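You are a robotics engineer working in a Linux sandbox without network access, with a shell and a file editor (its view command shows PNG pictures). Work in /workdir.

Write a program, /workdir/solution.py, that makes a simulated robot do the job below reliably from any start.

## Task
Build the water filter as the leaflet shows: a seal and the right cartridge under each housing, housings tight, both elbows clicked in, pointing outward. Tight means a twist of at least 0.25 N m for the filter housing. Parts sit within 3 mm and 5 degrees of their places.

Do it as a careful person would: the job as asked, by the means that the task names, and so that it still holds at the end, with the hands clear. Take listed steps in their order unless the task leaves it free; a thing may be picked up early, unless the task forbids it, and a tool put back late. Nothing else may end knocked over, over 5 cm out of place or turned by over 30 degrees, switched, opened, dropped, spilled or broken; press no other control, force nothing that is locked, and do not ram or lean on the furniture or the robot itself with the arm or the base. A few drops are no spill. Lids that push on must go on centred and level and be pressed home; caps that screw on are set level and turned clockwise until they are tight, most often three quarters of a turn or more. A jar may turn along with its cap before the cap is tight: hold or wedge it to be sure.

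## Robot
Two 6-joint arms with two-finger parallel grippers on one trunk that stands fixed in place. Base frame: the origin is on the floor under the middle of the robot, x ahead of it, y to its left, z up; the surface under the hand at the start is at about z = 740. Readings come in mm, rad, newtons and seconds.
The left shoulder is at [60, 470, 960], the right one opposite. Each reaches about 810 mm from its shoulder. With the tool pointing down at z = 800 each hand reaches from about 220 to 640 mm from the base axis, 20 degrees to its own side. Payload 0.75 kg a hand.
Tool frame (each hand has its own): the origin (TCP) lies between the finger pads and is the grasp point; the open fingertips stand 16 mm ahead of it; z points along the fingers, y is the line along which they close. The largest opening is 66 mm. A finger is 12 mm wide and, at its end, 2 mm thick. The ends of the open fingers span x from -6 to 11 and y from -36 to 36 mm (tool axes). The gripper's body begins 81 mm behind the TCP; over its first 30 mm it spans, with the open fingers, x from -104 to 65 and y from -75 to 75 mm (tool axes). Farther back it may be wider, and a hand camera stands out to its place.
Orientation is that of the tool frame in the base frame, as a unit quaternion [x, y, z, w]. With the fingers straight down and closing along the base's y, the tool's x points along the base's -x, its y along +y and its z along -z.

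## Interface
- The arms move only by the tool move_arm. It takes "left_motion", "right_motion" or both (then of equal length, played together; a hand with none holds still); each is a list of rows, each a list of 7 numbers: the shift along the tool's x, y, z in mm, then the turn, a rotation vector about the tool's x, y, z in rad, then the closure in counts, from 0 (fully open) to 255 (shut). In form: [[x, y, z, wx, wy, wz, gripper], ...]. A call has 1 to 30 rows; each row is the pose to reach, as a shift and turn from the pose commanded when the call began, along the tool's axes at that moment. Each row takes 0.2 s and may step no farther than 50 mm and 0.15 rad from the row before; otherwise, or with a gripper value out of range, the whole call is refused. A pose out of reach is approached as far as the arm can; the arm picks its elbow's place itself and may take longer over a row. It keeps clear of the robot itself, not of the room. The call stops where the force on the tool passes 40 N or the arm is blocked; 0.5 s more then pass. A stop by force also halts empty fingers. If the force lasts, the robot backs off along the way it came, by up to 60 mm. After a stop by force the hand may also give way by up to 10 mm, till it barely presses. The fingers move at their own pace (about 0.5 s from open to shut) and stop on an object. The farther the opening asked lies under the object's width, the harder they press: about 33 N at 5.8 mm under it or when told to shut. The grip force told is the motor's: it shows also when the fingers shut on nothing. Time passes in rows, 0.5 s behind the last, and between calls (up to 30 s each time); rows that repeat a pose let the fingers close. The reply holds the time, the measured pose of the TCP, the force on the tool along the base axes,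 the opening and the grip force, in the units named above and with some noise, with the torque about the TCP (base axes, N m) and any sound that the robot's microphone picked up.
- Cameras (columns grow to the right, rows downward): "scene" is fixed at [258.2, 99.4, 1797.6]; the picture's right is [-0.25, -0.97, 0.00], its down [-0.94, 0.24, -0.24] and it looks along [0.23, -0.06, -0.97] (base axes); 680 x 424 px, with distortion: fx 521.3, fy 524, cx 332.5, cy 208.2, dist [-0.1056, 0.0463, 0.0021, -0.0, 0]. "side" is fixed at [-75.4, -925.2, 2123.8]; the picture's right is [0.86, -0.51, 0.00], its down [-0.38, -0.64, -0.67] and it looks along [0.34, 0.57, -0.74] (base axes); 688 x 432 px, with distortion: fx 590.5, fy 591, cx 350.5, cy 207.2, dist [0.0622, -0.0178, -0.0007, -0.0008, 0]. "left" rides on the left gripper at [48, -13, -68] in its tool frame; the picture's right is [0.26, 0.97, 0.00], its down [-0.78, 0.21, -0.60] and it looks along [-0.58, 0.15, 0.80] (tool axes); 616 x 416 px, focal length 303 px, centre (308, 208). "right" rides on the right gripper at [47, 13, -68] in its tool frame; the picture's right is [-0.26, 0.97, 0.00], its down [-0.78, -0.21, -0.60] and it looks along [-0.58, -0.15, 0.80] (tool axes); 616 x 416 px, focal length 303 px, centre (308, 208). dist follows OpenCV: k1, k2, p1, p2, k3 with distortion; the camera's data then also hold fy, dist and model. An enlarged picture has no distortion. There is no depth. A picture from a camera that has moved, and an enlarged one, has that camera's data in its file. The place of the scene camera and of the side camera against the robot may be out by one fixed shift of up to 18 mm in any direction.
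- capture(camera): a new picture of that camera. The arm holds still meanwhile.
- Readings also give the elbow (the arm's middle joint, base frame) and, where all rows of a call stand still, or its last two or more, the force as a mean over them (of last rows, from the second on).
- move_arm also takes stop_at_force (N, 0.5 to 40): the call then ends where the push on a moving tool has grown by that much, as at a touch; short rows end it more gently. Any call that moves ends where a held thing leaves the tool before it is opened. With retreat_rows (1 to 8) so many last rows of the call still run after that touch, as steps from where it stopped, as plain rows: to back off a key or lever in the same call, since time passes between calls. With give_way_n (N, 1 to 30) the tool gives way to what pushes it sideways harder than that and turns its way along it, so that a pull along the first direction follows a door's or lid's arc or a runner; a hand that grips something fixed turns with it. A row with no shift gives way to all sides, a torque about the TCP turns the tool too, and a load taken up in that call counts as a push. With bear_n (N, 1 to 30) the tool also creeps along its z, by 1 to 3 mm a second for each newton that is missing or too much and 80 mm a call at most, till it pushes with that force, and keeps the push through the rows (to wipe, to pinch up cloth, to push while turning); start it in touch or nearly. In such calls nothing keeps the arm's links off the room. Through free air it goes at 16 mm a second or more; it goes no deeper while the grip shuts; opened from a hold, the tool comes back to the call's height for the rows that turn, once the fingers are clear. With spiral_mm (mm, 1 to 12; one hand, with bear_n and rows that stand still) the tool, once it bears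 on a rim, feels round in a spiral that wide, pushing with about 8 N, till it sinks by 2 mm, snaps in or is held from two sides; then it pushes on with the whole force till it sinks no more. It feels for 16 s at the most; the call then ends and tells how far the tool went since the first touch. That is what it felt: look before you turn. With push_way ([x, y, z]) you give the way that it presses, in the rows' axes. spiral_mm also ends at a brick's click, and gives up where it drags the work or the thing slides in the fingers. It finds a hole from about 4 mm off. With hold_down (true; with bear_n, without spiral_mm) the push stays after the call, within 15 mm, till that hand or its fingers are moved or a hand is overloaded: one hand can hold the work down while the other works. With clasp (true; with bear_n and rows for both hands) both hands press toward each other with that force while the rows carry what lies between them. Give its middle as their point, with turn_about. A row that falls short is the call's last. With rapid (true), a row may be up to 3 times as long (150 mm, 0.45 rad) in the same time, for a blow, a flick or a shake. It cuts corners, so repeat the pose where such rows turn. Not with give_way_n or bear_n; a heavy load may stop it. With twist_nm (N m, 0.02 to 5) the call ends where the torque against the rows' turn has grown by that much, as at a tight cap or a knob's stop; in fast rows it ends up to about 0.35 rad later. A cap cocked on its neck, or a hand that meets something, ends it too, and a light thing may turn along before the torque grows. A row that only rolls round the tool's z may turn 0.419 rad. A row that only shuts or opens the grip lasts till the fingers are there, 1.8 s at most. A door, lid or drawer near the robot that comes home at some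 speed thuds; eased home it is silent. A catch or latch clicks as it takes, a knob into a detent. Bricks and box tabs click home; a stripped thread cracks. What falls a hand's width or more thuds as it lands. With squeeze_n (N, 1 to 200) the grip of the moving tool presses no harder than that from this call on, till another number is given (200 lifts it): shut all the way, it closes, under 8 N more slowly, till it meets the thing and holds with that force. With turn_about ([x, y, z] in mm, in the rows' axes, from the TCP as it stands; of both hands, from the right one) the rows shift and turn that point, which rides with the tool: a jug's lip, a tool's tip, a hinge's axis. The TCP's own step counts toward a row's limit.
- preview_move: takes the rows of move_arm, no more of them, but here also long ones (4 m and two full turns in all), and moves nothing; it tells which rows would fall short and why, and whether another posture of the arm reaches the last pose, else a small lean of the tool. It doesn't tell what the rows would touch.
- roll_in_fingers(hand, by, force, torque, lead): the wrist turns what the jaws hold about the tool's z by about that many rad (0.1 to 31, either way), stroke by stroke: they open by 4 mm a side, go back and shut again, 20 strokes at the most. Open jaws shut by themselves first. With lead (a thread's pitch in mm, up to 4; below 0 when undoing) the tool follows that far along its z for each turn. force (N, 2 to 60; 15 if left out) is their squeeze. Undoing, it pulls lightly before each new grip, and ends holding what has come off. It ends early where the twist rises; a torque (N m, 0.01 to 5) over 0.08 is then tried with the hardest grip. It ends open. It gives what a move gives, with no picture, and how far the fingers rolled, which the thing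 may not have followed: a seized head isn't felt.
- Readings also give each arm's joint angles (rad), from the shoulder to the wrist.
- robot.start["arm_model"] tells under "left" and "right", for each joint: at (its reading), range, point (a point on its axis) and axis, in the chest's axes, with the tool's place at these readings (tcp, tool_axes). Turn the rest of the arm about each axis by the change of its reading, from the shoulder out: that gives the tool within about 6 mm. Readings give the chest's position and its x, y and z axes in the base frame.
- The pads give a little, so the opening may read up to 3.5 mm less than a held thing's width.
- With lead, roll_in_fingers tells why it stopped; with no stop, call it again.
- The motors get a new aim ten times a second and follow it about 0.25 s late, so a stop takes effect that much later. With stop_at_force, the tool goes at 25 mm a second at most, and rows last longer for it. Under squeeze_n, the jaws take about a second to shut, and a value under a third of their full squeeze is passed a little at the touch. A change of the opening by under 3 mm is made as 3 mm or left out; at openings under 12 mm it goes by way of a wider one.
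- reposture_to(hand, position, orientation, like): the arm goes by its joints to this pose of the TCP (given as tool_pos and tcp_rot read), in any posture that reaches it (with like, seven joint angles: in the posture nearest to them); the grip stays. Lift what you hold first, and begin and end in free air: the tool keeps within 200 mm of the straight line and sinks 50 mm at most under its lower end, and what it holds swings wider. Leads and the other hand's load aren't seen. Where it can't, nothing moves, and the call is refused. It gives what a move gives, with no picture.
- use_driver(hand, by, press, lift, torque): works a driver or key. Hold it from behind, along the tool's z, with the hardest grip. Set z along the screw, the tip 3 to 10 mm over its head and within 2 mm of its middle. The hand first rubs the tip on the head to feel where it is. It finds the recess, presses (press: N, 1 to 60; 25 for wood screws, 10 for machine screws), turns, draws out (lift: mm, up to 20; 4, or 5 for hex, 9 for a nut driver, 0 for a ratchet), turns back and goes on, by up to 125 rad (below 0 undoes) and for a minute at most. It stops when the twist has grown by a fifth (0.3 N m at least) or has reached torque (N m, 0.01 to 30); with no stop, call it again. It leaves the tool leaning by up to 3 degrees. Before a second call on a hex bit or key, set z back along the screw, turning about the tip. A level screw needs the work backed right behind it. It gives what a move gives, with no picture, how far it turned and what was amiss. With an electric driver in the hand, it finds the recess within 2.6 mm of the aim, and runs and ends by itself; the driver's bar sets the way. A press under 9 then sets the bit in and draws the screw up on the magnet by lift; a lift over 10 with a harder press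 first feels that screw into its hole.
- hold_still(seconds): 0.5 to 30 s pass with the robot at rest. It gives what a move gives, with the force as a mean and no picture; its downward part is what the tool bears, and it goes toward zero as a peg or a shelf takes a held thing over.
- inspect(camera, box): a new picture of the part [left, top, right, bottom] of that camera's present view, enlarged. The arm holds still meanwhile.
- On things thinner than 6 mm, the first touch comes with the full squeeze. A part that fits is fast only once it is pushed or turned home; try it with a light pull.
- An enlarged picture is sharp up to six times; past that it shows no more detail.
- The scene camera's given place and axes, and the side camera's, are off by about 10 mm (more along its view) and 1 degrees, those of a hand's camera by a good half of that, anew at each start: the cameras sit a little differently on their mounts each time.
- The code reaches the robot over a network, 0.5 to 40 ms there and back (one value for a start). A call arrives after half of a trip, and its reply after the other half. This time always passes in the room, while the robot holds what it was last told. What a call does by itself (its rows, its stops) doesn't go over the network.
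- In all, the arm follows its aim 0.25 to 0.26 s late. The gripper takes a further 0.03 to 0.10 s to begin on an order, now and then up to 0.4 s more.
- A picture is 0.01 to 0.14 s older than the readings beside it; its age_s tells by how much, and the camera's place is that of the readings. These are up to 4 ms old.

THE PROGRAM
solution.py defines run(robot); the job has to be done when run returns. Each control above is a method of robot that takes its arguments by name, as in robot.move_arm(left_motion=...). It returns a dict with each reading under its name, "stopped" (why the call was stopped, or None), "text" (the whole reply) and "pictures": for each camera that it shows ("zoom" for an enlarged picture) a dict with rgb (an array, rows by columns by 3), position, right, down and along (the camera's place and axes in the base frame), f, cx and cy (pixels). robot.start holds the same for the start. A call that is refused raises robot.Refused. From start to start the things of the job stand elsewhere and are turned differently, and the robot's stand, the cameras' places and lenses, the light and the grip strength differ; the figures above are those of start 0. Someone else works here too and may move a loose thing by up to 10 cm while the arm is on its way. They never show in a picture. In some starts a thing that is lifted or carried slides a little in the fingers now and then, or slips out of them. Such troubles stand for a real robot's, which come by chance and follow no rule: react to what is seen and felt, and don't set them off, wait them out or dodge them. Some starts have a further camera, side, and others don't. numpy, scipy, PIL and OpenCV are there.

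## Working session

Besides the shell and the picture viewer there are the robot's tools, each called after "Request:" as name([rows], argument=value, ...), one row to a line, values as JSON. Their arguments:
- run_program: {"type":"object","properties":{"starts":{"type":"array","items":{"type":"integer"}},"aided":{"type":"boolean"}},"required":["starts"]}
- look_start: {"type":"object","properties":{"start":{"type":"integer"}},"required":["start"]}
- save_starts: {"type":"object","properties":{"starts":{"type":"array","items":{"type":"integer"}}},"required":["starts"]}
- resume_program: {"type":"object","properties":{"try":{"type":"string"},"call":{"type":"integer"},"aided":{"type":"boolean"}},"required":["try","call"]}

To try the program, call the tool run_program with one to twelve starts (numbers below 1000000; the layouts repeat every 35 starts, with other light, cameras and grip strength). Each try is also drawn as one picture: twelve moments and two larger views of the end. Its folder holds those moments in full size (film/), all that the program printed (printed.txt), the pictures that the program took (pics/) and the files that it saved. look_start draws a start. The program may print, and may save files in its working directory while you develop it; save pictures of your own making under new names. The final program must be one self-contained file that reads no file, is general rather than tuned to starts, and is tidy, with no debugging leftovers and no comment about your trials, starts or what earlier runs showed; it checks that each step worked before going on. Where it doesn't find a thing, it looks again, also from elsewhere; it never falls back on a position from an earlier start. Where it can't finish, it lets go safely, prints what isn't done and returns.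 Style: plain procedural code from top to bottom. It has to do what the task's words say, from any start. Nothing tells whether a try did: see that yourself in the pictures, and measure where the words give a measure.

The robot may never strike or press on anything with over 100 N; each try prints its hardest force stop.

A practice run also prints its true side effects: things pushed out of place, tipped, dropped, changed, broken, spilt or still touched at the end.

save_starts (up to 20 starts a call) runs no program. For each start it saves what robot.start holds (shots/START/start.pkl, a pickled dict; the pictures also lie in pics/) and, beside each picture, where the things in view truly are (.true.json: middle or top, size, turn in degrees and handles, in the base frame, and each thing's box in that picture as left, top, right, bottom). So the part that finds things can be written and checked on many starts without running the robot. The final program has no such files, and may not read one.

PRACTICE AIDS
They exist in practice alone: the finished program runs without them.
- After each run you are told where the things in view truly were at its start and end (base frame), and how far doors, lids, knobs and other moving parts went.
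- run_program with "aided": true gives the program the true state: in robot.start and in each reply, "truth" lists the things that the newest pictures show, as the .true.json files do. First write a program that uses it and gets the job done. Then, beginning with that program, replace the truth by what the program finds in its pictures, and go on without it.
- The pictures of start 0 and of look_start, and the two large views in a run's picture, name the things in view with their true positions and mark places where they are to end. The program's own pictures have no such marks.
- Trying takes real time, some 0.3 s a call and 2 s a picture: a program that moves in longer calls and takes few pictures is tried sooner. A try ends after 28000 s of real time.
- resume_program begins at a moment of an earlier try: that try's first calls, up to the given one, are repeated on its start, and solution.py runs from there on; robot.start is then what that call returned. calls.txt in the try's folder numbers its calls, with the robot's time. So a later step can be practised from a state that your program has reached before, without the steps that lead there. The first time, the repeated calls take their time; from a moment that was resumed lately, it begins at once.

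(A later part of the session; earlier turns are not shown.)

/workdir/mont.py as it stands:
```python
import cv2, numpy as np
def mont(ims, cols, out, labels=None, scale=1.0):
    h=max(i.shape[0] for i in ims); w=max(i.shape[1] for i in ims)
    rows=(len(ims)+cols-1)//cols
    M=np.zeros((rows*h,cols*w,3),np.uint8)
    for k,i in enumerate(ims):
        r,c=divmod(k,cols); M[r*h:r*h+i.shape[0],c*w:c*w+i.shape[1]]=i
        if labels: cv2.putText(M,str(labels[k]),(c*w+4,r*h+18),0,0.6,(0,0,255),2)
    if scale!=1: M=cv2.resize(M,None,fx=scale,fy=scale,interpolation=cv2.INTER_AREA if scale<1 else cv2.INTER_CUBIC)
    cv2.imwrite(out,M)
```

```bash
cd /workdir && cat src/70_grasps.py src/80_handling.py
```

```text
# ---------------------------------------------------------------- grasps and plans

BACK = 55.0      # from how far the fingers come in along their own axis
REGRASP = 6.0    # what it costs to put a thing down on the way
ROLLS = (0.0, np.pi)


def make_grasp(point, R, contact, width, cost):
    """The tool, with axes R, has its contact point on this point of the thing."""
    return Record(T=pose(np.array(point, float) - R @ contact, R), contact=contact, width=width, cost=cost)


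def body_grasps(width, heights):
    """Grasps across a round body; heights maps each height of the grasp to its cost."""
    return [make_grasp([0, 0, z], tool_axes(tilt, 0, roll), [PAD, 0, 3], width, cost + 0.5 * (roll > 0))
            for z, cost in heights.items() for tilt in np.radians(np.arange(0, 141, 10)) for roll in ROLLS
            if z + 55 * (tilt > 1) > 80]


def seal_grasps():
    """Grasps by a seal's wall, with the lowest corner of the fingertips a little under its middle."""
    grasps = []
    for depth, cost in ((3.2, 0.0), (1.7, 2.0)):
        for tilt in np.radians(np.arange(0, 51, 10)):
            for roll in ROLLS:
                R = tool_axes(tilt, 0, roll)
                share = min(tilt / 0.6, 1)
                corner, lift = [PAD + 5 * np.cos(roll) * share, 0, 16], 5 * np.sin(tilt) * (1 - share)
                grasps += [make_grasp([0, side * 26.3, 2 - depth + lift], R, corner, 4.0,
                                      cost + 0.5 * (roll > 0) + 4 * tilt ** 2 / depth) for side in (-1, 1)]
    return grasps


def elbow_grasps():
    """Grasps from either side of an elbow that close along its branch, or else along its stem."""
    grasps = []
    for side in (np.pi / 2, -np.pi / 2):
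        for tilt in np.radians(np.arange(30, 151, 10)):
            for roll in ROLLS:
                R = tool_axes(tilt, side, roll)
                grasps += [make_grasp([8, 0, 18.1], R, [PAD, 0, 11.5], 34, 0.5 * (roll > 0)),
                           make_grasp([0, 0, 6.15], spin(1, np.pi / 2) @ R, [PAD, 0, 12], 43.7, 1.5 + 0.5 * (roll > 0))]
    return grasps


def grasps_of(kind):
    if kind is SEAL:
        return seal_grasps()
    if kind is HOUSING:
        return body_grasps(55.2, {104: 0.0, 75: 1.0, 40: 1.5})
    return elbow_grasps() if kind in ELBOWS else body_grasps(41, {82: 0.0, 55: 1.5})


def opening_for(width):
    return np.minimum(OPEN, width + np.where(width < 10, 9, 14))


def stance_costs(job, arm, blocks, T, width, rise):
    """How awkward each tool pose is for taking or leaving a thing; infinite where it won't do.

    From each pose the tool has to get out both ways: back along its axis, and up by rise.
    """
    shape, T = T.shape[:-2], T.reshape(-1, 4, 4)
    openings = np.broadcast_to(opening_for(width), shape).ravel()
    cost = np.full(len(T), np.inf)
    chosen = np.flatnonzero((T[:, 2, 2] < -0.25) & (np.abs(T[:, 2, 1]) < 0.6))
    ways = np.stack([T[chosen], T[chosen] @ pose([0, 0, -BACK]), shifted(T[chosen], rise * UP)], 1)
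    q = inverse(arm.hand, ways)
    good = (slack(q).min(1) > 0) & (np.ptp(q, axis=1).max(1) < 1.0)
    chosen, ways, q = chosen[good], ways[good], q[good]
    if len(chosen):
        fingers = finger_points(OPEN)
        at_tip = fingers[:, 2] > -5
        fingers = fingers + (openings[chosen, None, None] - OPEN) / 2 * np.sign(fingers) * [0, 1, 0]
        tips = clearance(blocks, apply(ways[:, 0], fingers[:, at_tip]))
        rest = np.minimum(clearance(blocks, *arm_balls(arm, q)),
                          clearance(blocks, apply(ways, fingers[:, None, ~at_tip]))).min(1)
        cost[chosen] = np.where((tips > -1.5) & (rest > 2), (
            2 * np.maximum(1 - tips / 5, 0) + 8 * np.maximum(-tips, 0) + 5 * np.maximum(1 - rest / 16, 0) ** 2
            + 4 * np.maximum(1 - slack(q).min(1) / 0.25, 0) ** 2 + 10 * T[chosen, 2, 1] ** 2
            + 1.5 * (1 + T[chosen, 2, 2]) + 0.15 * q[:, 0, 3] ** 2 + 0.03 * q[:, 0, 5] ** 2), np.inf)
    return cost.reshape(shape)


def spins(count):
    return pose(R=spin(2, wrap(fan(count))))


def grasp_costs(job, thing, T, turns, rise, turn_cost=0.0):
    """For each hand and grasp, the cost of holding the thing at pose T, turned about its axis as suits best."""
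    grasps, blocks = grasps_of(thing.kind), obstacles(job, [thing])
    poses = T @ turns @ np.array([g.T for g in grasps])[:, None]
    widths = np.array([[g.width] for g in grasps])
    return np.array([(stance_costs(job, arm, blocks, poses, widths, rise) + turn_cost).min(1)
                     for arm in job.arms.values()])


def stopovers(job, thing):
    """Poses on free parts of the table in which a thing may be put down on its way."""
    spots = grid((60, 300, 0), 30) + np.r_[job.manifold.T[0, 3] - 175, 0, TABLE]
    blocks = obstacles(job, [thing])
    room = np.min([[np.min(norm(apply(part.T, cuboid(-part.half, part.half) * [1, t, 1])[:, :2] - spot[:2]))
                    for spot in spots] for part in blocks for t in (0, 0.5, 1)], 0)
    chosen = []
    for spot in spots[np.argsort(0.12 * np.abs(spots[:, 1]) - np.minimum(room, 130))]:
        if len(chosen) < 4 and all(norm(spot - other) > 100 for other in chosen):
            chosen.append(spot)
    rests = thing.kind.rests
    rests = rests[::2] if thing.kind in ELBOWS else rests[:1] + rests[1::len(rests) // 12 or 1]
    poses = [shifted(rest, spot * [1, 1, 0]) for spot in chosen for rest in rests]
    points = surface_points(thing.kind)
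    return [T for T in poses if clearance(blocks, apply(T, points), table=False) > 20]


def above_table(thing):
    """The thing's pose, raised if as measured it would sink into the table."""
    return shifted(thing.T, max(0, TABLE - apply(thing.T, surface_points(thing.kind))[:, 2].min() - 0.3) * UP)


def plan(job, thing, goal):
    """The first leg of the cheapest way to bring a thing to its goal, or None.

    A leg names the arm, the grasp and where the thing goes: the goal, or a stopover on the table.
    """
    grasps = grasps_of(thing.kind)
    own = np.array([g.cost for g in grasps])
    free = spins(1 if thing.kind in ELBOWS else 36)
    failures = np.array([[thing.failed.get((hand, g), 0) for g in range(len(grasps))] for hand in job.arms])
    first = own + 3 * failures + grasp_costs(job, thing, above_table(thing), free, 35)
    last = grasp_costs(job, thing, goal.T, spins(36), goal.stages[0], goal.turn_cost(36))
    total, places = first + last, []
    if total.min() > REGRASP + 2:
        places = stopovers(job, thing)
    if places:
        middles = np.array([grasp_costs(job, thing, shifted(T, 0.5 * UP), free[::2], 35) for T in places])
        onward = REGRASP + (middles + own + last).min((1, 2))
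        onward = np.minimum(onward, REGRASP + (middles + own + (middles + onward[:, None, None]).min(0)).min((1, 2)))
        via = middles + onward[:, None, None]
        total = first + np.minimum(last, via.min(0))
    if not np.isfinite(total.min()):
        return None
    h, g = np.unravel_index(total.argmin(), total.shape)
    hand = list(job.arms)[h]
    leg = Record(arm=job.arms[hand], grasp=grasps[g], key=(hand, g), goal=goal, cost=total.min())
    if places and via[:, h, g].min() < last[h, g]:
        leg.goal = table_goal(thing, places[via[:, h, g].argmin()])
    return leg


def make_goal(T, stages, looks, slack, fixed=False, aimed=False):
    """Where a thing is to go, the heights over that pose by which it comes down, at how many of them it is
    measured, and how far over the pose it may stay.

    Unless fixed, it may be turned about its axis; if aimed, such a turn has to be made good later.
    """
    def turn_cost(count):
        turn = np.abs(wrap(fan(count)))
        return np.where(turn < 0.01, 0, np.inf if fixed else aimed * 1.5 * turn)
    return Record(T=T, stages=stages, looks=looks, slack=slack, turn_cost=turn_cost, final=looks > 0, wary=False)


def table_goal(thing, T):
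    return make_goal(shifted(T, 0.5 * UP), (35, -3), 0, 20, fixed=thing.kind in ELBOWS)


def best_stance(job, arm, thing, T, G, width, rise, turn_cost):
    """The best tool pose for the grasp G of a thing at pose T, turned about its axis; or None."""
    poses = T @ spins(len(turn_cost)) @ G
    cost = stance_costs(job, arm, obstacles(job, [thing]), poses, width, rise) + turn_cost
    cost += 0.3 * np.abs(inverse(arm.hand, poses) - joints(arm)).max(1)
    return poses[cost.argmin()] if np.isfinite(cost.min()) else None


# ---------------------------------------------------------------- close looks

def fit_near(view, kind, poses, moves, prior, covariance):
    """Fit of a thing in a close view, begun from the best of the poses after the best of the moves."""
    pixels_per_mm = view.f[0] / norm(apply(inv(view.T) @ prior, kind.middle))
    start = best_start(view, kind.model, poses, moves, round(max(0.8, 0.7 * pixels_per_mm), 1))
    spreads = max(1.1, 0.45 * pixels_per_mm) * np.array([4, 3, 2, 1.5, 1.2, 1, 1])
    return fit_pose([view], kind.model, start, covariance, spreads, prior)


def is_good(fit):
    return fit.share > 0.5 and fit.count > 25


def tilts_of(kind, T, angle):
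    """Pose T, and the same tilted by the angle to all sides."""
    return [T] + [turned(T, rot(angle * axis), apply(T, kind.middle)) for axis in circle(1, 0, 6)]


def hex_turns(kind, poses):
    """The poses, for a housing with its six-sided head turned in all the ways that look different."""
    return [T @ pose(R=spin(2, a)) for T in poses for a in fan(3 if kind is HOUSING else 1, np.pi / 3)]


def look_at(job, arm, thing):
    """Measures with the hand's camera where a thing rests; tells whether it is about where it was thought."""
    view = masked(job, hand_view(job, arm), [thing])
    kind, T = thing.kind, thing.T
    clear = clearance(obstacles(job, [thing]), apply(T, surface_points(kind)), table=False) > 7
    if clear:
        T = laid_flat(kind, T)
    poses = [turned(T, spin(2, a), middle(thing)) for a in ((0,) if lean(T) < 0.5 else (-0.2, -0.1, 0, 0.1, 0.2))]
    moves = pose(grid((14, 14, 0), 2))
    fit = fit_near(view, kind, hex_turns(kind, poses), moves, T, rest_doubt(kind, T, 10, kind in ELBOWS and not clear))
    if fit.share < 0.7:
        poses = [S for P in poses[::2] for S in tilts_of(kind, P, 0.22)]
        leaning = fit_near(view, kind, poses, moves, T, rest_doubt(kind, T, 10, True))
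        fit = leaning if leaning.share > fit.share + 0.15 else fit
    if is_good(fit):
        thing.T = fit.T
    return is_good(fit)


def look_out(job, arm, target, thing, postures=(), afresh=False):
    """Takes a free hand to where it has a clear view of the target; tells whether it got there.

    It keeps out of the way of the other arm, also in the postures that this is yet to take.
    """
    other = other_arm(job, arm)
    q = viewpoints(job, arm, target, (200, 260, 330, 420), (0.1, 0.4, 0.7), 30, 0.15)
    for posture in postures:
        q = q[apart(*arm_spheres(arm, q), other, posture) > 45] if len(q) else q
    if not len(q):
        return False
    rays = (forward(arm.hand, q) @ arm.mount)[:, :3, 3] - target
    points = target + unit(rays)[:, None] * np.linspace(35, norm(rays), 24).T[..., None]
    bare = Record(**{**vars(other), "held": None})
    free = np.minimum(clearance(obstacles(job, [thing]), points, table=False), apart(points, 0, bare, joints(other)))
    across = np.abs(unit(rays) @ tool(other)[:3, 1]) if other.held else 1
    as_now = unit(rays) @ unit((tool(arm) @ arm.mount)[:3, 3] - target) > 0.96
    cost = (3 * np.maximum(1 - free / 25, 0) + 2 * (1 - across) + norm(rays) / 200 + 1.5 * afresh * as_now
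            + 0.15 * np.abs(q - joints(arm)).max(1) + 2 * np.maximum(unit(rays)[:, 2] - 0.6, 0))
    return any(travel(job, arm, posture) for posture in q[np.argsort(cost)[:3]])


def close_view(job, arm, points, but):
    """An enlarged view of these points by a hand's camera, set right by what it shows of the manifold."""
    whole = as_view(job.robot.start["pictures"][arm.hand], tool(arm) @ arm.mount)
    u, size = project(whole, points), np.array(whole.rgb.shape[1::-1])
    half = size / 2 * np.clip(((np.ptp(u, axis=0) + 40) / size).max(), 0.25, 1)
    centre = np.clip((u.min(0) + u.max(0)) / 2, half, size - half)
    view = masked(job, enlarge(job, arm.hand, np.r_[centre - half, centre + half], whole.T), but)
    T = job.manifold.T
    hidden = view.hidden.copy()
    for thing in but:
        hide_behind(view, thing.T, thing.kind.model.pieces)
    spreads = view.f[0] / whole.f[0] * np.array([3, 2, 1.5, 1, 0.8]) + 0.5
    fit = fit_pose([view], MANIFOLD, T, doubt(T, view.T, 0.5, 0.004), spreads)
    if fit.share > 0.45 and fit.count > 25:
        view.T = T @ inv(fit.T) @ view.T
    view.hidden = hidden
    return view


def look_at_load(job, arm, goal):
    """Measures how the held thing sits in the fingers: a seal with the hand's own camera, else with the other."""
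    thing, T = arm.held, tool(arm)
    prior = thing.T = T @ arm.hold
    if thing.kind is SEAL:
        view = masked(job, hand_view(job, arm), [thing])
    else:
        points = np.vstack([apply(prior, surface_points(thing.kind)), goal.T[:3, 3]])
        view = close_view(job, other_arm(job, arm), points, [thing])
    pinch = T @ pose(arm.grasp.contact)
    poses = [turned(prior, rot(a * T[:3, 1]), pinch[:3, 3]) for a in (0, -0.08, 0.08, -0.2, 0.2, -0.4, 0.4)]
    covariance = doubt(prior, pinch, [4, 0.7, 4], [0.02, 0.15, 0.02])
    covariance += doubt(prior, prior, 0, [0, 0, 0.3 * (thing.kind is HOUSING)])
    fit = fit_near(view, thing.kind, poses, pose(grid((10, 0, 10), 2) @ T[:3, :3].T), prior, covariance)
    if is_good(fit):
        arm.hold = inv(T) @ fit.T
    return is_good(fit)


def fit_at_seat(view, kind, seat):
    """Fit of a part that was put on its seat, and may have stayed higher up or askew."""
    if kind in ELBOWS:
        hide_behind(view, seat, [lathe((11.5, -16), (11.5, 1))])
        poses = [seat @ pose([0, 0, 2], spin(2, a)) for a in fan(36)]
        start = best_start(view, kind.model, poses, pose(grid((3, 3, 3), 1.5)), 2.0)
        prior = unspun(poses[0], start)
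        return fit_near(view, kind, [start], np.eye(4)[None], prior, doubt(prior, prior, 1.5, [0.03, 0.03, 0.3]))
    if kind is SEAL:
        hide_behind(view, seat, [lathe((23, 0), (23, BOSS - 2), (21.5, BOSS)), lathe((6, BOSS), (5, SPIGOT))])
    poses = tilts_of(kind, seat, 0.2) if kind is SEAL else hex_turns(kind, [seat])
    moves = pose(grid((6, 6, 8) if kind is SEAL else (2, 2, 8), 2) + [0, 0, 6])
    covariance = doubt(seat, seat, [1.5, 1.5, 5], [0.05, 0.05, 0.3] if kind is SEAL else [0.015, 0.015, 0.3])
    return fit_near(view, kind, poses, moves, seat, covariance)


def look_at_seat(job, part, seat):
    """Looks, if need be from several sides, how a part sits on its seat; tells whether it is there."""
    points = apply(seat, surface_points(part.kind))
    arms = sorted(job.arms.values(), key=lambda arm: norm(tool(arm)[:3, 3] - seat[:3, 3]))
    part.T = seat
    for k, arm in enumerate([arms[0], arms[0], arms[1]]):
        if k:
            park(job, other_arm(job, arm))
        if look_out(job, arm, points.mean(0), part, afresh=k > 0):
            fit = fit_at_seat(close_view(job, arm, points, [part]), part.kind, seat)
            if is_good(fit):
                part.T = fit.T
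                return True
    lose(part)
    return False


def lose(thing):
    """Notes that a thing isn't where it was thought."""
    thing.not_at.append(middle(thing))
    thing.T = None


# ---------------------------------------------------------------- picking up and putting down

def holds(arm):
    return max(arm.grasp.width - 6, 1.5) < arm.width < arm.grasp.width + 4


def back_off(job, arm):
    T = tool(arm)
    follow(job, arm, [inverse(arm.hand, T @ pose([0, 0, -d])) for d in (0.3 * BACK, BACK)], pace=0.4)


def lift(job, arm, height):
    """Raises the tool straight up."""
    T = tool(arm)
    heights = np.linspace(0, height, int(height / 20) + 2)[1:]
    follow(job, arm, [inverse(arm.hand, shifted(T, z * UP)) for z in heights], pace=0.3)


def come_before(job, arm, stance):
    """Brings the open hand to where it can go straight in to the stance; tells whether it got there."""
    park(job, other_arm(job, arm))
    if arm.width < OPEN - 2:
        set_opening(job, arm, OPEN)
    return stance is not None and travel(job, arm, inverse(arm.hand, stance @ pose([0, 0, -BACK])))


def take_hold(job, arm, thing, grasp, stance):
    """Goes in to the stance and shuts the fingers; tells whether they hold the thing."""
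    arm.grasp, arm.closure = grasp, closure_for(opening_for(grasp.width))
    if glide(job, arm, stance @ pose([0, 0, -0.8 * BACK]), stance, tolerance=1.5) < 3.5:
        set_opening(job, arm, 0, squeeze_n=200)
        if holds(arm):
            arm.held, arm.hold = thing, inv(tool(arm)) @ thing.T
            arm.hold[1, 3] -= apply(arm.hold @ grasp.T, grasp.contact)[1]
            return True
    let_go(job, arm)
    return False


def let_go(job, arm):
    """Opens the fingers and backs off. A thing that has slipped out of them counts as lost."""
    if arm.held:
        arm.held.T = tool(arm) @ arm.hold if holds(arm) else None
    set_opening(job, arm, opening_for(arm.grasp.width))
    arm.held = None
    back_off(job, arm)
    set_opening(job, arm, OPEN)


def pick(job, thing, leg):
    """Takes a thing up with the leg's grasp; tells whether the hand holds it."""
    arm, grasp, before = leg.arm, leg.grasp, above_table(thing)
    stance = best_stance(job, arm, thing, before, grasp.T, grasp.width, 35, np.zeros(1 if thing.kind in ELBOWS else 72))
    if not come_before(job, arm, stance):
        return False
    if not look_at(job, arm, thing):
        lose(thing)
        return False
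    found = (thing.T if thing.kind in ELBOWS else unspun(thing.T, before)) @ inv(before) @ stance
    if norm(difference(found, stance) * np.repeat([1, 50], 3)) > 14 or not take_hold(job, arm, thing, grasp, found):
        return False
    lift(job, arm, 35)
    return True


def lower(job, arm, goal, stance):
    """Brings the held thing down by the goal's stages, watched where they say so; tells whether it got there."""
    for k, (high, low) in enumerate(zip(goal.stages, goal.stages[1:])):
        if k < goal.looks and not look_at_load(job, arm, goal) and goal.wary:
            return False
        levelled = unspun(goal.T, tool(arm) @ arm.hold) @ inv(arm.hold)
        if not holds(arm) or norm(difference(levelled, stance) * np.repeat([1, 100], 3)) > 20:
            return False
        step = 16 if high - low > 50 else 7 if high - low > 16 else 4
        last = low == goal.stages[-1]
        over = low + glide(job, arm, shifted(levelled, high * UP), shifted(levelled, low * UP), step, max(step, 6),
                           None if last else 0.6)
        if over > low + 5:
            break
    return over < goal.slack and holds(arm)


def set_down(job, arm, goal):
    """Brings the held thing down on the goal, in a few tries; tells whether it is there."""
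    thing, top = arm.held, goal.stages[0]
    for k in range(4 if goal.final else 1):
        stance = best_stance(job, arm, thing, goal.T, inv(arm.hold), arm.grasp.width, top, goal.turn_cost(72))
        if stance is None or not holds(arm):
            return False
        if not travel(job, arm, inverse(arm.hand, shifted(stance, top * UP))):
            park(job, other_arm(job, arm))
            continue
        if goal.looks and thing.kind is not SEAL:
            look_out(job, other_arm(job, arm), goal.T[:3, 3] + 0.6 * top * UP, thing, [inverse(arm.hand, stance)], k > 0)
        goal.wary = k < 2 and thing.kind is not SEAL
        if lower(job, arm, goal, stance):
            return True
        sunk = goal.T[2, 3] + top - (tool(arm) @ arm.hold)[2, 3]
        if sunk > 6 and holds(arm):
            lift(job, arm, sunk)
    return False


def put_aside(job, arm):
    """Gets rid of the held thing by putting it down on a free part of the table."""
    thing = arm.held
    park(job, other_arm(job, arm))
    for T in stopovers(job, thing):
        if not holds(arm) or set_down(job, arm, table_goal(thing, T)):
            break
    let_go(job, arm)
```

```bash
cd /workdir && cat src/85_housings.py src/88_elbows.py src/90_main.py; cat hooks.py dv.py solution.py
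```

```text
# ---------------------------------------------------------------- screwing a housing on

THREAD_START, THREAD_END = 11.0, 4.0    # height of the housing's rim over the manifold's top
NOTCH = np.radians(6)                   # step of a stroke
TIGHT = 0.5                             # N m as read; the joints' friction makes up some 0.15 of it


def cone(job, arm, housing, T, turns):
    """The postures of tool pose T turned about the housing's axis, and the room that each has to spare."""
    centre = pose(housing.T[:3, 3])
    poses = centre @ pose(R=spin(2, turns)) @ inv(centre) @ T
    q = inverse(arm.hand, poses)
    blocks = obstacles(job, [housing])
    room = np.minimum(clearance(blocks, apply(poses, finger_points(OPEN))), clearance(blocks, *arm_balls(arm, q)) - 3)
    return q, np.minimum(room - 3, 100 * (slack(q) - 0.1))


def run_length(spare):
    """How many postures from the first on have room."""
    return int(np.argmin(np.r_[spare, -1] > 0))


def plan_stroke(job, housing):
    """The arm, and the tool pose with which the longest clockwise stroke begins; the stroke's length."""
    best = (-np.inf, None)
    turns = -NOTCH * np.arange(90)
    for arm in job.arms.values():
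        for tilt in np.radians([10, 15, 20, 25, 30, 40]):
            for roll in ROLLS:
                T = pose(housing.T[:3, 3]) @ make_grasp([0, 0, 110], tool_axes(tilt, 0, roll), [PAD, 0, 5], 0, 0).T
                q, spare = cone(job, arm, housing, T, turns)
                for k in np.flatnonzero(spare[:60] > 0):
                    count = min(run_length(spare[k:]), 25)
                    merit = count - 6 * tilt + 0.3 * min(spare[k:k + count].min(), 12) - 4 * np.ptp(q[k:k + count, 3])
                    if merit > best[0] and count > 3:
                        best = (merit, (arm, turned(T, spin(2, turns[k]), housing.T[:3, 3]), count))
    return best[1]


def twist_on(job, arm):
    """Torque with which the held housing resists being turned clockwise."""
    return job.robot.hold_still(seconds=0.5)[arm.hand + "_wrist_torque"][2]


def stroke(job, arm, housing, count):
    """Turns the gripped housing clockwise by up to so many notches; returns the turn and whether it got stiff."""
    start = tool(arm)
    q, spare = cone(job, arm, housing, shifted(start, -2.5 * UP), -NOTCH * np.arange(1, count))
    count = run_length(spare + 4)
    stopped = count > 0 and follow(job, arm, q[:count], twist_nm=0.3)
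    return max(wrap(heading(start[:3, 1]) - heading(tool(arm)[:3, 1])), 0), stopped


def nip_up(job, arm, housing):
    """Turns the gripped housing on in small steps; tells whether the twist passed what counts as tight."""
    for q in cone(job, arm, housing, tool(arm), -np.radians(np.arange(1, 7)))[0]:
        follow(job, arm, [q])
        if twist_on(job, arm) > TIGHT:
            return True
    return False


def screw_on(job, housing):
    """Screws a housing that stands on its thread down by strokes; tells whether it got tight."""
    found = plan_stroke(job, housing)
    if found is None:
        return False
    arm, start, count = found
    if not come_before(job, arm, start):
        return False
    glide(job, arm, start @ pose([0, 0, -0.8 * BACK]), start, 12, 8, 1.5)
    gone, stiff, tight = 0.0, 0, False
    while not tight and stiff < 4 and gone < 12 * np.pi:
        set_opening(job, arm, 0, squeeze_n=22 if stiff < 2 else 200)
        if not 48 < arm.width < 60:
            break
        tight = stiff > 0 and nip_up(job, arm, housing)
        turn, stopped = (0, False) if tight else stroke(job, arm, housing, count)
        gone, stiff = gone + turn, stiff + stopped
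        set_opening(job, arm, OPEN)
        if not tight:
            start = shifted(start, -turn / (2 * np.pi) * 2.3 * UP * (gone < 6 * np.pi))
            back = cone(job, arm, housing, start, -np.linspace(turn, 0, int(turn / 0.25) + 2))[0]
            follow(job, arm, back[1:])
    set_opening(job, arm, OPEN)
    back_off(job, arm)
    return tight


# ---------------------------------------------------------------- clicking an elbow in
# An elbow swivels in its port only until it has clicked, so it is aimed first and pressed last.

AIMED = np.radians(3.5)
SWIVEL_GRASPS = [
    make_grasp([8 * (k % 2), 0, 18.1], tool_axes(tilt, k * np.pi / 2, roll), [PAD, 0, 10], 34 if k % 2 else 18, k % 2)
    for k in range(4) for tilt in np.radians([20, 25, 30, 40, 50, 60]) for roll in ROLLS]


def off_aim(elbow, seat):
    """By how much the elbow has to be turned to point outward."""
    return wrap(heading(seat[:3, 0]) - heading(elbow.T[:3, 0]))


def plan_swivel(job, elbow, seat):
    """The arm and grasp that can turn the elbow farthest toward its aim, and that turn; or None."""
    error = off_aim(elbow, seat)
    turns = np.linspace(0, error, int(abs(error) / NOTCH) + 2)
    poses = unspun(shifted(seat, 2 * UP), elbow.T) @ pose(R=spin(2, turns))
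    blocks, best = obstacles(job, [elbow]), (np.inf, None)
    for arm in job.arms.values():
        for index, grasp in enumerate(SWIVEL_GRASPS):
            costs = stance_costs(job, arm, blocks, poses @ grasp.T, grasp.width, 20)
            costs[1:][np.abs(np.diff(inverse(arm.hand, poses @ grasp.T), axis=0)).max(1) > 0.6] = np.inf
            costs = np.maximum.accumulate(costs) + 10 * np.abs(error - turns) + 4 * (turns != error) + grasp.cost
            costs[0] = np.inf
            cost = costs.min() + 3 * elbow.failed.get((arm.hand, "swivel", index), 0)
            if cost < best[0]:
                best = (cost, Record(arm=arm, grasp=grasp, turn=turns[costs.argmin()], key=(arm.hand, "swivel", index)))
    return best[1]


def is_loose(job, arm):
    """Tells by a light pull whether the gripped elbow still comes out of its port."""
    start = tool(arm)
    lift(job, arm, 7)
    return tool(arm)[2, 3] - start[2, 3] > 3.3


def swivel(job, arm, stance, centre, turn):
    """Turns the gripped elbow about its port, step by step and a little lifted."""
    for angle in np.linspace(0, turn, int(abs(turn) / 0.2) + 3):
        T = turned(shifted(stance, 3 * UP), spin(2, angle), centre)
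        if follow(job, arm, [inverse(arm.hand, T)], 0.5, 0):
            return
        correct(arm, difference(T, tool(arm)))


def press_home(job, arm):
    """Presses the gripped elbow straight down till it holds against a light pull; tells whether it does."""
    for force in (20, 25, 29):
        lower_down = forward(arm.hand, inverse(arm.hand, shifted(tool(arm), -10 * UP)) - arm.offsets)
        way = unit((inv(forward(arm.hand, arm.read)) @ lower_down)[:3, 3])
        send(job, arm, [arm.aim] * 10, bear_n=force, push_way=way.tolist(), spiral_mm=1)
        if not holds(arm):
            return False
        if not is_loose(job, arm):
            return True
    return False


def pull_out(job, arm, goal):
    """Pulls an elbow that has clicked in pointing amiss out of its port, and sets it in again."""
    start = tool(arm)
    for height in range(15, 100, 10):
        follow(job, arm, [inverse(arm.hand, shifted(start, height * UP))], 0.3)
        if tool(arm)[2, 3] - start[2, 3] > 8:
            lift(job, arm, 20)
            return set_down(job, arm, goal)
    return True


def click_in(job, elbow, seat, goal):
    """Aims an elbow that stands in its port and clicks it in; tells whether it is fast and points outward."""
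    for _ in range(7):
        move = plan_swivel(job, elbow, seat)
        if move is None:
            return False
        arm, grasp, before = move.arm, move.grasp, unspun(shifted(seat, 2 * UP), elbow.T)
        elbow.failed[move.key] = elbow.failed.get(move.key, 0) + 1
        if not come_before(job, arm, before @ grasp.T):
            continue
        fit = fit_at_seat(masked(job, hand_view(job, arm), [elbow]), elbow.kind, seat)
        if not is_good(fit):
            if not look_at_seat(job, elbow, seat):
                return False
            continue
        elbow.T = unspun(pose(fit.T[:3, 3]), fit.T)
        error, surprise = off_aim(elbow, seat), off_aim(elbow, before)
        if abs(surprise) > 0.2 or not take_hold(job, arm, elbow, grasp, elbow.T @ grasp.T):
            continue
        elbow.failed[move.key] -= 1
        stance = tool(arm)
        if not is_loose(job, arm):
            elbow.fast = abs(error) < AIMED
            if not elbow.fast and not pull_out(job, arm, goal):
                put_aside(job, arm)
                return False
        else:
            swivel(job, arm, stance, elbow.T[:3, 3], np.clip(error, -abs(move.turn) - 0.2, abs(move.turn) + 0.2))
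            elbow.fast = abs(error) < 2 * AIMED and press_home(job, arm)
        let_go(job, arm)
        if elbow.T is None:
            return False
        if elbow.fast:
            fit = fit_at_seat(masked(job, hand_view(job, arm), [elbow]), elbow.kind, seat)
            elbow.T = fit.T if is_good(fit) else elbow.T
            if abs(off_aim(elbow, seat)) < AIMED:
                return True
    return False


# ---------------------------------------------------------------- the job

TRIES = 12    # for each step, stopovers included


def list_steps(job):
    """The leaflet's steps in their order; the manifold's y axis points to its red inlet."""
    def step(stage, kind, y, z, place, turn=0.0):
        return Record(stage=stage, kind=kind, seat=job.manifold.T @ pose([0, y, z], spin(2, turn)), part=None, tries=0,
                      name=f"{kind.name} at the {place}")
    stations = [(-PITCH, "outlet end"), (0, "middle"), (PITCH, "inlet end")]
    return ([step(0, SEAL, y, 0, place) for y, place in stations[::-1]]
            + [step(1, kind, y, BOSS, place) for kind, (y, place) in zip(CARTRIDGES[::-1], stations)]
            + [step(2, HOUSING, y, THREAD_END, place) for y, place in stations]
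            + [step(3, ELBOWS[0], PORT, COLLAR, "inlet", np.pi / 2), step(3, ELBOWS[1], -PORT, COLLAR, "outlet", -np.pi / 2)])


def goal_of(step):
    """Where the fingers let go of the step's part."""
    if step.kind is SEAL:
        return make_goal(shifted(step.seat, (BOSS + 2.5) * UP), (30, 0), 1, 4)
    if step.kind is HOUSING:
        return make_goal(shifted(step.seat, (THREAD_START - THREAD_END) * UP), (130, 112, 10, -5), 3, 3.5)
    if step.kind in ELBOWS:
        return make_goal(shifted(step.seat, 5 * UP), (34, 21, 14, 0), 2, 5, aimed=True)
    return make_goal(step.seat, (42, 24, -3), 2, 13)


def is_on(part, step):
    """Whether the part is on the step's seat, though perhaps not home yet."""
    return (part.T is not None and part.kind is step.kind and lean(part.T) < 0.12
            and norm(part.T[:2, 3] - step.seat[:2, 3]) < 5 and abs(part.T[2, 3] - step.seat[2, 3]) < 14)


def is_home(part, step):
    error = difference(part.T, step.seat)
    return norm(error[:2]) < 2.8 and error[2] < 2.5 and lean(part.T) < 0.07


def carry(job, part, leg):
    """Takes a part along one leg of its way; tells whether it was let go at the end of the whole way."""
    arm = leg.arm
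    part.failed[leg.key] = part.failed.get(leg.key, 0) + 1
    if not pick(job, part, leg):
        return False
    if not set_down(job, arm, leg.goal):
        put_aside(job, arm)
        return False
    part.failed[leg.key] -= 1
    if leg.goal.final and part.kind is HOUSING:
        part.T = leg.goal.T
        stroke(job, arm, part, 12)
    let_go(job, arm)
    if part.T is not None and not leg.goal.final and not look_at(job, arm, part):
        part.T = None
    return leg.goal.final


def fasten(job, part, step):
    """Finishes the step for a part that is on its seat; tells whether it is then as it should be."""
    if part.kind in ELBOWS:
        return click_in(job, part, step.seat, goal_of(step))
    tight = part.kind is not HOUSING or screw_on(job, part)
    home = look_at_seat(job, part, step.seat) and is_home(part, step) and tight
    part.fast = home and part.kind is HOUSING
    return home


def attempt(job, steps, step):
    """One try at a step: finds a part for it, moves that part on and, once it is there, fastens it."""
    spare = [p for p in job.parts if p.kind is step.kind and not any(p is s.part for s in steps)]
    for part in spare:
        if is_on(part, step) and fasten(job, part, step):
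            step.part = part
            return
    free = [p for p in spare if p.T is not None and not any(is_on(p, s) for s in steps if s is not step)]
    if not free:
        lost = [p for p in spare if p.T is None]
        if lost and not look_at_seat(job, lost[0], step.seat):
            look_around(job, lost)
        return
    for part in sorted(free, key=lambda p: (not is_on(p, step), sum(p.failed.values()) // 2,
                                            norm(middle(p) - job.manifold.T[:3, 3]))):
        leg = None if is_on(part, step) and part.kind is HOUSING else plan(job, part, goal_of(step))
        if leg is not None:
            if carry(job, part, leg):
                if part.T is None or part.kind is HOUSING:
                    part.T = goal_of(step).T
                step.part = part if fasten(job, part, step) else None
            return


def next_step(steps):
    """The step to try now; a later stage waits till the earlier ones are complete."""
    for step in steps:
        if step.part is not None and step.part.T is None:
            step.part = None
    todo = [s for s in steps if s.part is None]
    ready = [s for s in todo if s.stage == todo[0].stage and s.tries < TRIES]
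    return min(ready, key=lambda s: s.tries // 4, default=None)


def set_up(job):
    """Clears the view, finds the things and calibrates both arms; tells whether all that worked."""
    for arm in job.arms.values():
        follow(job, arm, [joints(arm) - [0, 0.25, 0, 0, 0, 0], parked(arm.hand)])
    for _ in range(3):
        view = table_view(job)
        if find_manifold(job, view):
            search(job, view, WORK_AREA.mean(0), np.ptp(WORK_AREA, axis=0)[:2] / 2)
            return all(calibrate_arm(job, arm) and park(job, arm) for arm in job.arms.values())
    return False


def run(robot):
    job = make_job(robot)
    if not set_up(job):
        print("Nothing is built: the manifold could not be measured.")
        return
    steps = list_steps(job)
    while True:
        survey(job)
        step = next_step(steps)
        if step is None:
            break
        step.tries += 1
        attempt(job, steps, step)
    missing = [step.name for step in steps if step.part is None]
    print("Not done: " + "; ".join(missing) if missing else "The filter is built.")
"""dev instrumentation: logs calls, draws fits; save/restore job state for resume_program"""
from dv import *
import dv,time,os
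N=dict(calls=0,pic=0,sv=0); LIMIT=[2200]; TRUTH=[None]; T0=time.time(); VERB=[False]; JOB=[None]
def L(*a):
    with open('log.txt','a') as f: print(*a,file=f)
def tilt(T): return np.degrees(lean(T))
class Proxy:
    def __init__(s,r): s.r=r; s.start=r.start; s.Refused=r.Refused; s.t=0; s.wait=0
    def __getattr__(s,n):
        f=getattr(s.r,n)
        def g(**k):
            N['calls']+=1; assert N['calls']<LIMIT[0]
            t0=time.time()
            try: r=f(**k)
            except s.Refused as e: L('   # REFUSED',N['calls'],e); raise
            s.wait+=time.time()-t0; s.t=r.get('time_s',s.t); s.last=r
            if r.get('truth'): TRUTH[0]=r['truth']
            if n in('move_arm','hold_still'):
                extra=[l for l in r['text'].split('\n') if not l.startswith(('left_','right_','chest','time_s')) and l.strip() and 'joints allow' not in l]
                extra=[l for l in extra if l!=r['stopped'] and not l.startswith('stops so')]
                if extra or r['stopped']: L('   #',N['calls'],(r['stopped'] or '').split(';')[0],extra)
            return r
        return g
def near_truth(kind,T):
    if not TRUTH[0]: return ''
    c={'seal':[0,0,2],'housing':[0,0,71]}.get(kind.name,[8,0,6.15] if 'elbow' in kind.name else [0,0,51]); p=apply(T,c)
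    tt=[t for t in TRUTH[0] if kind.name in t['name']]
    if not tt: return ''
    t=min(tt,key=lambda t:norm(np.array(t['centre'])-p)); return f"| true-est {(np.array(t['centre'])-p).round(1)} tilt {t['tilt']} yaw {t['yaw']}"
def wrapf(name,after,before=None):
    f=getattr(dv,name)
    def g(*a,**k):
        if before: before(*a,**k)
        r=f(*a,**k); after(r,*a,**k); return r
    setattr(dv,name,g)
def pack(view): return Record(**{**vars(view),'rgb':cv2.imencode('.png',np.clip(view.rgb,0,255).astype(np.uint8))[1],'channels':{},'hidden':None if view.hidden is None else cv2.imencode('.png',np.clip(view.hidden*6,0,65000).astype(np.uint16))[1]})
def unpack(v): return Record(**{**vars(v),'rgb':cv2.imdecode(v.rgb,-1).astype(np.float32),'channels':{},'hidden':None if v.hidden is None else cv2.imdecode(v.hidden,-1).astype(np.float32)/6})
def loadfit(f):
    v,n,*rest=pickle.load(open(f,'rb')); return (unpack(v),KINDS[n],*rest)
def _fit(r,view,kind,poses,moves,prior,cov):
    N['pic']+=1; im=draw(view,prior,kind.model,col=(0,0,255)); im=draw(view,r.T,kind.model,im)
    cv2.putText(im,f"c{N['calls']} {kind.name} {r.share:.2f} {r.count}",(120,16),0,.55,(0,255,255),2); cv2.imwrite(f"fit{N['pic']:03d}.jpg",im)
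    pickle.dump((pack(view),kind.name,poses,moves,prior,cov,r,sys._getframe(2).f_code.co_name,near_truth(kind,r.T)),open(f"fit{N['pic']:03d}.pkl",'wb'))
    d=difference(r.T,prior); L(f"  fit{N['pic']} c{N['calls']} {sys._getframe(2).f_code.co_name} share {r.share:.2f} n {r.count} moved",(apply(r.T,kind.middle)-apply(prior,kind.middle)).round(1),np.degrees(d[3:]).round(1),'lean %.1f'%tilt(r.T),'hd %.1f'%np.degrees(heading(r.T[:3,0])) if kind in ELBOWS else '',near_truth(kind,r.T))
def _presearch(job,view,*a):
    N['missing']=[t for t in job.fixtures[1:]+job.parts if t.T is None]
def _search(r,job,view,*a):
    if not N['missing']: return
    N['sv']+=1; view.hidden=None; im=bgr(view)
    for t in job.fixtures+job.parts:
        if t.T is not None: draw(view,t.T,t.kind.model,im,(0,0,255) if any(t is m for m in N['missing']) else (0,255,0))
    cv2.imwrite(f"sv{N['sv']:02d}.jpg",im); pickle.dump(pack(view),open(f"sv{N['sv']:02d}.pkl",'wb'))
    L(f"search{N['sv']} c{N['calls']}",[(t.kind.name,None if t.T is None else (middle(t).round().tolist(),round(float(likeness(view,t.kind,t.T)),2))) for t in N['missing']])
def install():
    wrapf('make_job',lambda r,*a:JOB.__setitem__(0,r))
    wrapf('fit_near',_fit); wrapf('search',_search,_presearch)
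    wrapf('glide',lambda r,job,arm,s,goal,*a,**k:L(f"  glide c{N['calls']} short %.1f"%r,(difference(goal,tool(arm))*[1,1,1,57,57,57]).round(1),'trim',(arm.trim*1e3).round(0)))
    wrapf('correct',lambda r,arm,e:VERB[0] and L("      err",e*[1,1,1,57,57,57],arm.way))
    wrapf('set_opening',lambda r,job,arm,w,**k:w==0 and L(f"  shut c{N['calls']} ->",arm.width,job.robot.last[arm.hand+'_grasp_force']))
    wrapf('travel',lambda r,job,arm,g:r or (L('  TRAVEL FAILED',arm.hand,joints(arm),g),setattr(job,'dbg',(arm.hand,g)),save(job,f"tf{N['calls']}")))
    wrapf('plan',lambda r,job,t,g:L(f" plan c{N['calls']}",t.kind.name,middle(t).round(),'lean %.0f'%tilt(t.T),r and f"{r.arm.hand} tilt {np.degrees(np.arccos(-r.grasp.T[2,2])):.0f} w {r.grasp.width} roll {r.grasp.T[2,0]>0} cost {r.cost:.1f} to {r.goal.T[:3,3].round()} final {r.goal.final}"))
    wrapf('look_out',lambda r,job,arm,tg,*a,**k:L(f"  look_out c{N['calls']} {arm.hand}",r,((tool(arm)@arm.mount)[:3,3]-tg).round()))
    wrapf('stroke',lambda r,job,arm,h,n:L(f"  stroke c{N['calls']} {np.degrees(r[0]):.0f} of {6*(n-1)}",r[1],(tool(arm)[:3,3]-h.T[:3,3]).round(1),job.robot.last[arm.hand+'_wrist_torque'],job.robot.last[arm.hand+'_wrist_force']))
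    wrapf('twist_on',lambda r,*a:L('  twist',r))
    wrapf('plan_stroke',lambda r,*a:L(' plan_stroke',r and (r[0].hand,round(180-tilt(r[1])),r[1][2,0]>0,r[2])))
    wrapf('plan_swivel',lambda r,job,e,seat:L(' plan_swivel err %.1f'%np.degrees(off_aim(e,seat)),r and (r.arm.hand,round(180-tilt(r.grasp.T)),r.grasp.width,bool(r.grasp.T[2,0]>0),round(np.degrees(r.turn)))))
    wrapf('is_loose',lambda r,job,arm:L(f"  is_loose c{N['calls']}",r,round(tool(arm)[2,3]-N['z'],1),job.robot.last[arm.hand+'_wrist_force']),lambda job,arm:N.__setitem__('z',tool(arm)[2,3]))
    wrapf('is_gone',lambda r,job,v,t:r and L('  GONE',t.kind.name,middle(t).round()))
    wrapf('calibrate_arm',lambda r,job,arm:L(f"calibrate c{N['calls']} {arm.hand}",r,'mount %.2f'%arm.mount_share,(arm.offsets*1e3).round(),job.manifold.T[:3,3].round(1),sum(s.hand==arm.hand for s in job.sightings)))
    for n in ('screw_on','pick','set_down','lower','put_aside','press_home','pull_out','click_in','look_around','fasten'):
        wrapf(n,lambda r,*a,n=n:L(f" {n} c{N['calls']}",r))
    def pre(job,steps,step):
        L(f"ATTEMPT {step.name} try {step.tries} c{N['calls']} t{job.robot.t:.0f} real {time.time()-T0:.0f} waited {job.robot.wait:.0f}"); job.steps=steps; save(job,f"a{N['calls']}",False)
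    wrapf('attempt',lambda *a:None,pre)
KINDS={k.name:k for k in PARTS+[BASE,BOARD,LEAFLET]}
def save(job,tag,say=True):
    r,job.robot=job.robot,None; things=job.parts+job.fixtures+getattr(job,'steps',[])
    for t in things: t.kind=t.kind.name
    pickle.dump(job,open(f'state_{tag}.pkl','wb')); job.robot=r
    if not os.path.exists('start.pkl'): pickle.dump(r.start,open('start.pkl','wb'))
    for t in things: t.kind=KINDS[t.kind]
    if say: L(f"== state {tag} at call {N['calls']}")
def restore(robot,f):
    job=pickle.load(open(f,'rb'))
    job,start=job if isinstance(job,tuple) else (job,pickle.load(open(os.path.dirname(f)+'/start.pkl','rb')))
    job.robot=robot; robot.start=start
    for t in job.parts+job.fixtures+getattr(job,'steps',[]): t.kind=KINDS[t.kind]
    for t in job.parts+job.fixtures:
        for k,v in vars(make_thing(None)).items(): vars(t).setdefault(k,v)
    return job
def offline(f): return restore(Record(),f)
def main(robot):
    robot=Proxy(robot)
    try: dv.run(robot)
    finally: L(f"END c{N['calls']} t{robot.t:.0f} real {time.time()-T0:.0f} waited {robot.wait:.0f} cpu {time.process_time():.0f}")
import sys,glob,pickle,json; sys.path.insert(0,'/workdir')
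for _f in sorted(glob.glob('/workdir/src/*.py')): exec(compile(open(_f).read(),_f,'exec'))
from mont import mont
np.set_printoptions(precision=2,suppress=True,linewidth=200)
def bgr(v,z=1): return cv2.resize(np.ascontiguousarray(np.clip(v.rgb,0,255)[:,:,::-1]).astype(np.uint8),None,fx=z,fy=z,interpolation=cv2.INTER_CUBIC)
def draw(v,T,model,im=None,col=(0,255,0),z=1):
    if im is None: im=bgr(v,z)
    _,n,u=outline(v,inv(v.T)@T,model)
    for p in u: cv2.circle(im,tuple(np.round(((p+.5)*z-.5)*16).astype(int)),12,col,-1,cv2.LINE_AA,4)
    return im
def loadpic(f):
    p=json.load(open(f[:-4]+'.json')); p['rgb']=cv2.imread(f)[:,:,::-1]; return p
import sys; sys.path.insert(0,'/workdir')
import hooks,dv
hooks.install()
from hooks import *
from dv import *
def run(robot):
    LIMIT[0]=450; robot=Proxy(robot); job=restore(robot,'/workdir/runs/012_start0/state_cal.pkl'); M=job.manifold.T
    job.parts+=[make_thing(HOUSING) for y in (-85,0,85)]
    for p,y in zip(job.parts[-3:],(-85,0,85)): p.T=M@pose([0,y,4]); p.fast=True
    steps=list_steps(job)[-2:]
    for k in range(8):
        survey(job); step=next_step(steps)
        if step is None: break
        step.tries+=1; attempt(job,steps,step)
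```

```bash
cd /workdir && ls runs | tail -5 && grep -n "fit\|plan_swivel\|press\|is_loose\|ATTEMPT" runs/032_start0/log.txt | cut -c1-200 | head -60; cat sh.py
```

```text
028_start0
029_start0
030_start0
031_start0
032_start0
1:ATTEMPT red elbow at the inlet try 1 c4 t0 real 6 waited 2
3:  fit1 c6 look_at share 1.00 n 143 moved [ 0.5 -1.   0.1] [-0.  -0.4 -0.6] lean 90.4 hd 111.4 | true-est [ 0.7 -1.3  0.2] tilt 90 yaw -68.0
10:  fit2 c28 look_at share 0.97 n 139 moved [ 0.5 -0.1 -0. ] [-0.   0.2 -0.2] lean 90.1 hd -30.1 | true-est [ 0.4 -0.3  0.3] tilt 90 yaw 150.0
11:ATTEMPT red elbow at the inlet try 2 c33 t150 real 54 waited 47
13:  fit3 c35 look_at share 0.96 n 136 moved [-0.5  1.  -0.2] [-0.6 -0.3  0.4] lean 90.4 hd -29.6 | true-est [ 0.8 -1.3  0.4] tilt 90 yaw 150.0
18:  fit4 c49 look_at_load share 0.98 n 103 moved [-0.3  0.3 -0.6] [-1.2  0.1  0.1] lean 1.0 hd -164.8 | true-est [ 1.7 -1.1 -1. ] tilt 0 yaw 16.0
20:  fit5 c55 look_at_load share 0.99 n 102 moved [-0.1 -0.2  0.4] [-0.1  0.3  0.1] lean 0.4 hd -164.6 | true-est [ 1.3 -1.5 -0.5] tilt 1 yaw 16.0
25: plan_swivel err -105.7 ('left', 30, 34, False, -53)
26:  fit6 c70 fit_at_seat share 0.86 n 87 moved [ 0.3 -0.7 -0.7] [ 0.2  0.9 -2.4] lean 0.9 hd -162.4 | true-est [ 0.7  0.1 -0.7] tilt 0 yaw 17.0
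29:  is_loose c79 True 7.4 [-0.8, 1.5, -6.2]
30: plan_swivel err -43.3 ('left', 25, 18, True, -43)
31:  fit7 c93 fit_at_seat share 0.98 n 124 moved [ 1.2  0.6 -1.7] [-0.8  0.1 -5.9] lean 0.8 hd 134.1 | true-est [ 1.1 -1.2  0.4] tilt 0 yaw -46.0
34:  is_loose c102 True 7.6 [-0.8, 1.1, -5.4]
35: plan_swivel err -0.2 ('left', 30, 18, False, 0)
36:  fit8 c113 fit_at_seat share 0.64 n 77 moved [ 0.5 -0.6  0.1] [0.4 0.2 0.4] lean 0.5 hd 100.3 | true-est [ 2.3 -0.5 -1.5] tilt 0 yaw -90.0
39:  is_loose c122 True 6.2 [4.9, -1.5, -6.2]
40: plan_swivel err -0.2 ('left', 30, 18, False, 0)
41:  fit9 c130 fit_at_seat share 0.61 n 73 moved [ 0.4 -0.6  0.3] [ 0.4 -0.1 -1.1] lean 0.4 hd 98.9 | true-est [ 3.3 -0.5 -1.6] tilt 0 yaw -100.0
44:  is_loose c139 True 7.1 [5.7, -1.4, -5.6]
45: plan_swivel err -0.4 ('left', 30, 18, False, 0)
46:  fit10 c147 fit_at_seat share 0.63 n 76 moved [ 0.4 -0.4  0.2] [ 0.1  0.1 -0.3] lean 0.2 hd 99.7 | true-est [ 1.3 -0.6 -1.6] tilt 0 yaw -85.0
49:  is_loose c156 True 6.8 [-1.1, 1.8, -6.6]
50: plan_swivel err -0.2 ('left', 30, 18, False, 0)
51:  fit11 c164 fit_at_seat share 0.64 n 75 moved [ 0.7 -0.4  0.2] [ 0.2  0.3 -0.5] lean 0.4 hd 99.5 | true-est [ 2.1 -0.7 -1.6] tilt 0 yaw -92.0
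54:  is_loose c173 True 7.2 [0.6, 1.4, -6.0]
55: plan_swivel err -0.1 ('left', 30, 18, False, 0)
56:  fit12 c181 fit_at_seat share 0.62 n 73 moved [ 0.9 -0.3  0.3] [ 0.1  0.1 -0.1] lean 0.2 hd 99.8 | true-est [ 2.9 -0.8 -1.7] tilt 0 yaw -97.0
59:  is_loose c190 True 8.3 [3.6, -1.6, -5.5]
62:ATTEMPT red elbow at the inlet try 3 c201 t368 real 307 waited 292
63: plan_swivel err -0.3 ('left', 30, 18, False, 0)
64:  fit13 c203 fit_at_seat share 0.63 n 75 moved [ 0.2 -0.7  0.2] [ 0.5 -0.1  0.5] lean 0.5 hd 100.5 | true-est [ 3.6 -0.4 -1.6] tilt 0 yaw -96.0
67:  is_loose c213 True 6.1 [0.6, -1.8, -5.3]
68: plan_swivel err -0.3 ('left', 30, 18, False, 0)
69:  fit14 c221 fit_at_seat share 0.60 n 73 moved [ 0.3 -1.2  0.1] [ 0.9 -0.1 -1. ] lean 0.9 hd 99.0 | true-est [ 2.4  0.1 -1.5] tilt 0 yaw -96.0
72:  is_loose c230 True 6.2 [-0.9, 1.4, -5.3]
73: plan_swivel err -0.1 ('left', 30, 18, False, 0)
74:  fit15 c238 fit_at_seat share 0.66 n 78 moved [ 0.4 -0.4  0.2] [ 0.3 -0.1 -1.5] lean 0.3 hd 98.5 | true-est [ 3.3 -0.6 -1.6] tilt 0 yaw -97.0
77:  is_loose c247 True 8.5 [1.7, -0.3, -5.5]
78: plan_swivel err 0.0 ('left', 30, 18, False, 0)
79:  fit16 c255 fit_at_seat share 0.64 n 77 moved [ 0.5 -0.8  0.2] [ 0.6 -0.1 -1.2] lean 0.6 hd 98.8 | true-est [ 3.2 -0.3 -1.5] tilt 0 yaw -99.0
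82:  is_loose c264 True 5.8 [2.1, -0.4, -6.4]
83: plan_swivel err -0.3 ('left', 30, 18, False, 0)
84:  fit17 c272 fit_at_seat share 0.62 n 75 moved [ 0.6 -0.8  0.1] [ 0.5  0.1 -0.4] lean 0.5 hd 99.5 | true-est [ 2.2 -0.3 -1.5] tilt 0 yaw -93.0
87:  is_loose c281 True 6.3 [-0.9, 1.0, -6.3]
88: plan_swivel err -0.2 ('left', 30, 18, False, 0)
89:  fit18 c289 fit_at_seat share 0.65 n 76 moved [ 0.8 -0.3  0.4] [ 0.2 -0.   0.6] lean 0.2 hd 100.6 | true-est [ 4.  -0.7 -1.7] tilt 0 yaw -100.0
92:  is_loose c298 True 7.2 [-0.2, 1.1, -7.0]
93: plan_swivel err -0.1 ('left', 30, 18, False, 0)
94:  fit19 c306 fit_at_seat share 0.62 n 61 moved [ 0.6 -0.7 -0. ] [ 0.3 -0.2  1.1] lean 0.3 hd 81.1 | true-est [ 1.5 -0.4 -1.4] tilt 0 yaw -101.0
97:  is_loose c315 True 6.3 [2.2, -1.2, -4.4]
101:  fit20 c323 look_at share 0.61 n 86 moved [-0.4  0.  -1.6] [-1.6  0.5  2.3] lean 1.7 hd 92.1 | true-est [-0.2 -0.3 -1.4] tilt 0 yaw -84.0
102:  fit21 c323 look_at share 0.61 n 86 moved [-0.4  0.  -1.6] [-1.6  0.5  2.3] lean 1.7 hd 92.1 | true-est [-0.2 -0.3 -1.4] tilt 0 yaw -84.0
107:  fit22 c336 look_at_load share 0.74 n 51 moved [-0.3  0.2 -0.8] [ 0.5  0.9 -0.1] lean 1.2 hd 80.0 | true-est [ 1.7 -1.7 -0. ] tilt 3 yaw -97.0
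109:  fit23 c343 look_at_load share 0.91 n 59 moved [ 1.3 -0.1 -0.2] [ 0.5  0.5 -0.1] lean 0.9 hd 80.0 | true-est [-0.4 -1.9 -0. ] tilt 2 yaw -97.0
114: plan_swivel err 9.8 ('left', 30, 18, False, 10)
115:  fit24 c362 fit_at_seat share 0.64 n 76 moved [ 0.3 -0.6  0. ] [0.4 0.3 0.1] lean 0.5 hd 90.1 | true-est [ 2.2 -0.5 -1.4] tilt 0 yaw -95.0
118:  is_loose c371 True 8.0 [2.6, -0.3, -5.1]
120:  is_loose c376 False 0.2 [0.8, 0.2, -0.3]
121: press_home c376 True
122:  fit25 c380 fit_at_seat share 0.65 n 77 moved [0.4 0.3 0.6] [-0.6  0.1  0.1] lean 0.6 hd 100.1 | true-est [ 2.4 -1.3 -1.9] tilt 0 yaw -87.0
# usage: python sh.py RUNDIR glob cols scale -> v/m.jpg
import sys,glob,cv2,os
from mont import mont
d=sys.argv[1]; fs=[f for g in sys.argv[2].split(',') for f in sorted(glob.glob(f'runs/{d}*/{g}'))]
mont([cv2.imread(f) for f in fs],int(sys.argv[3]),'/workdir/v/m.jpg',[os.path.basename(f)[:-4] for f in fs],float(sys.argv[4]))
```

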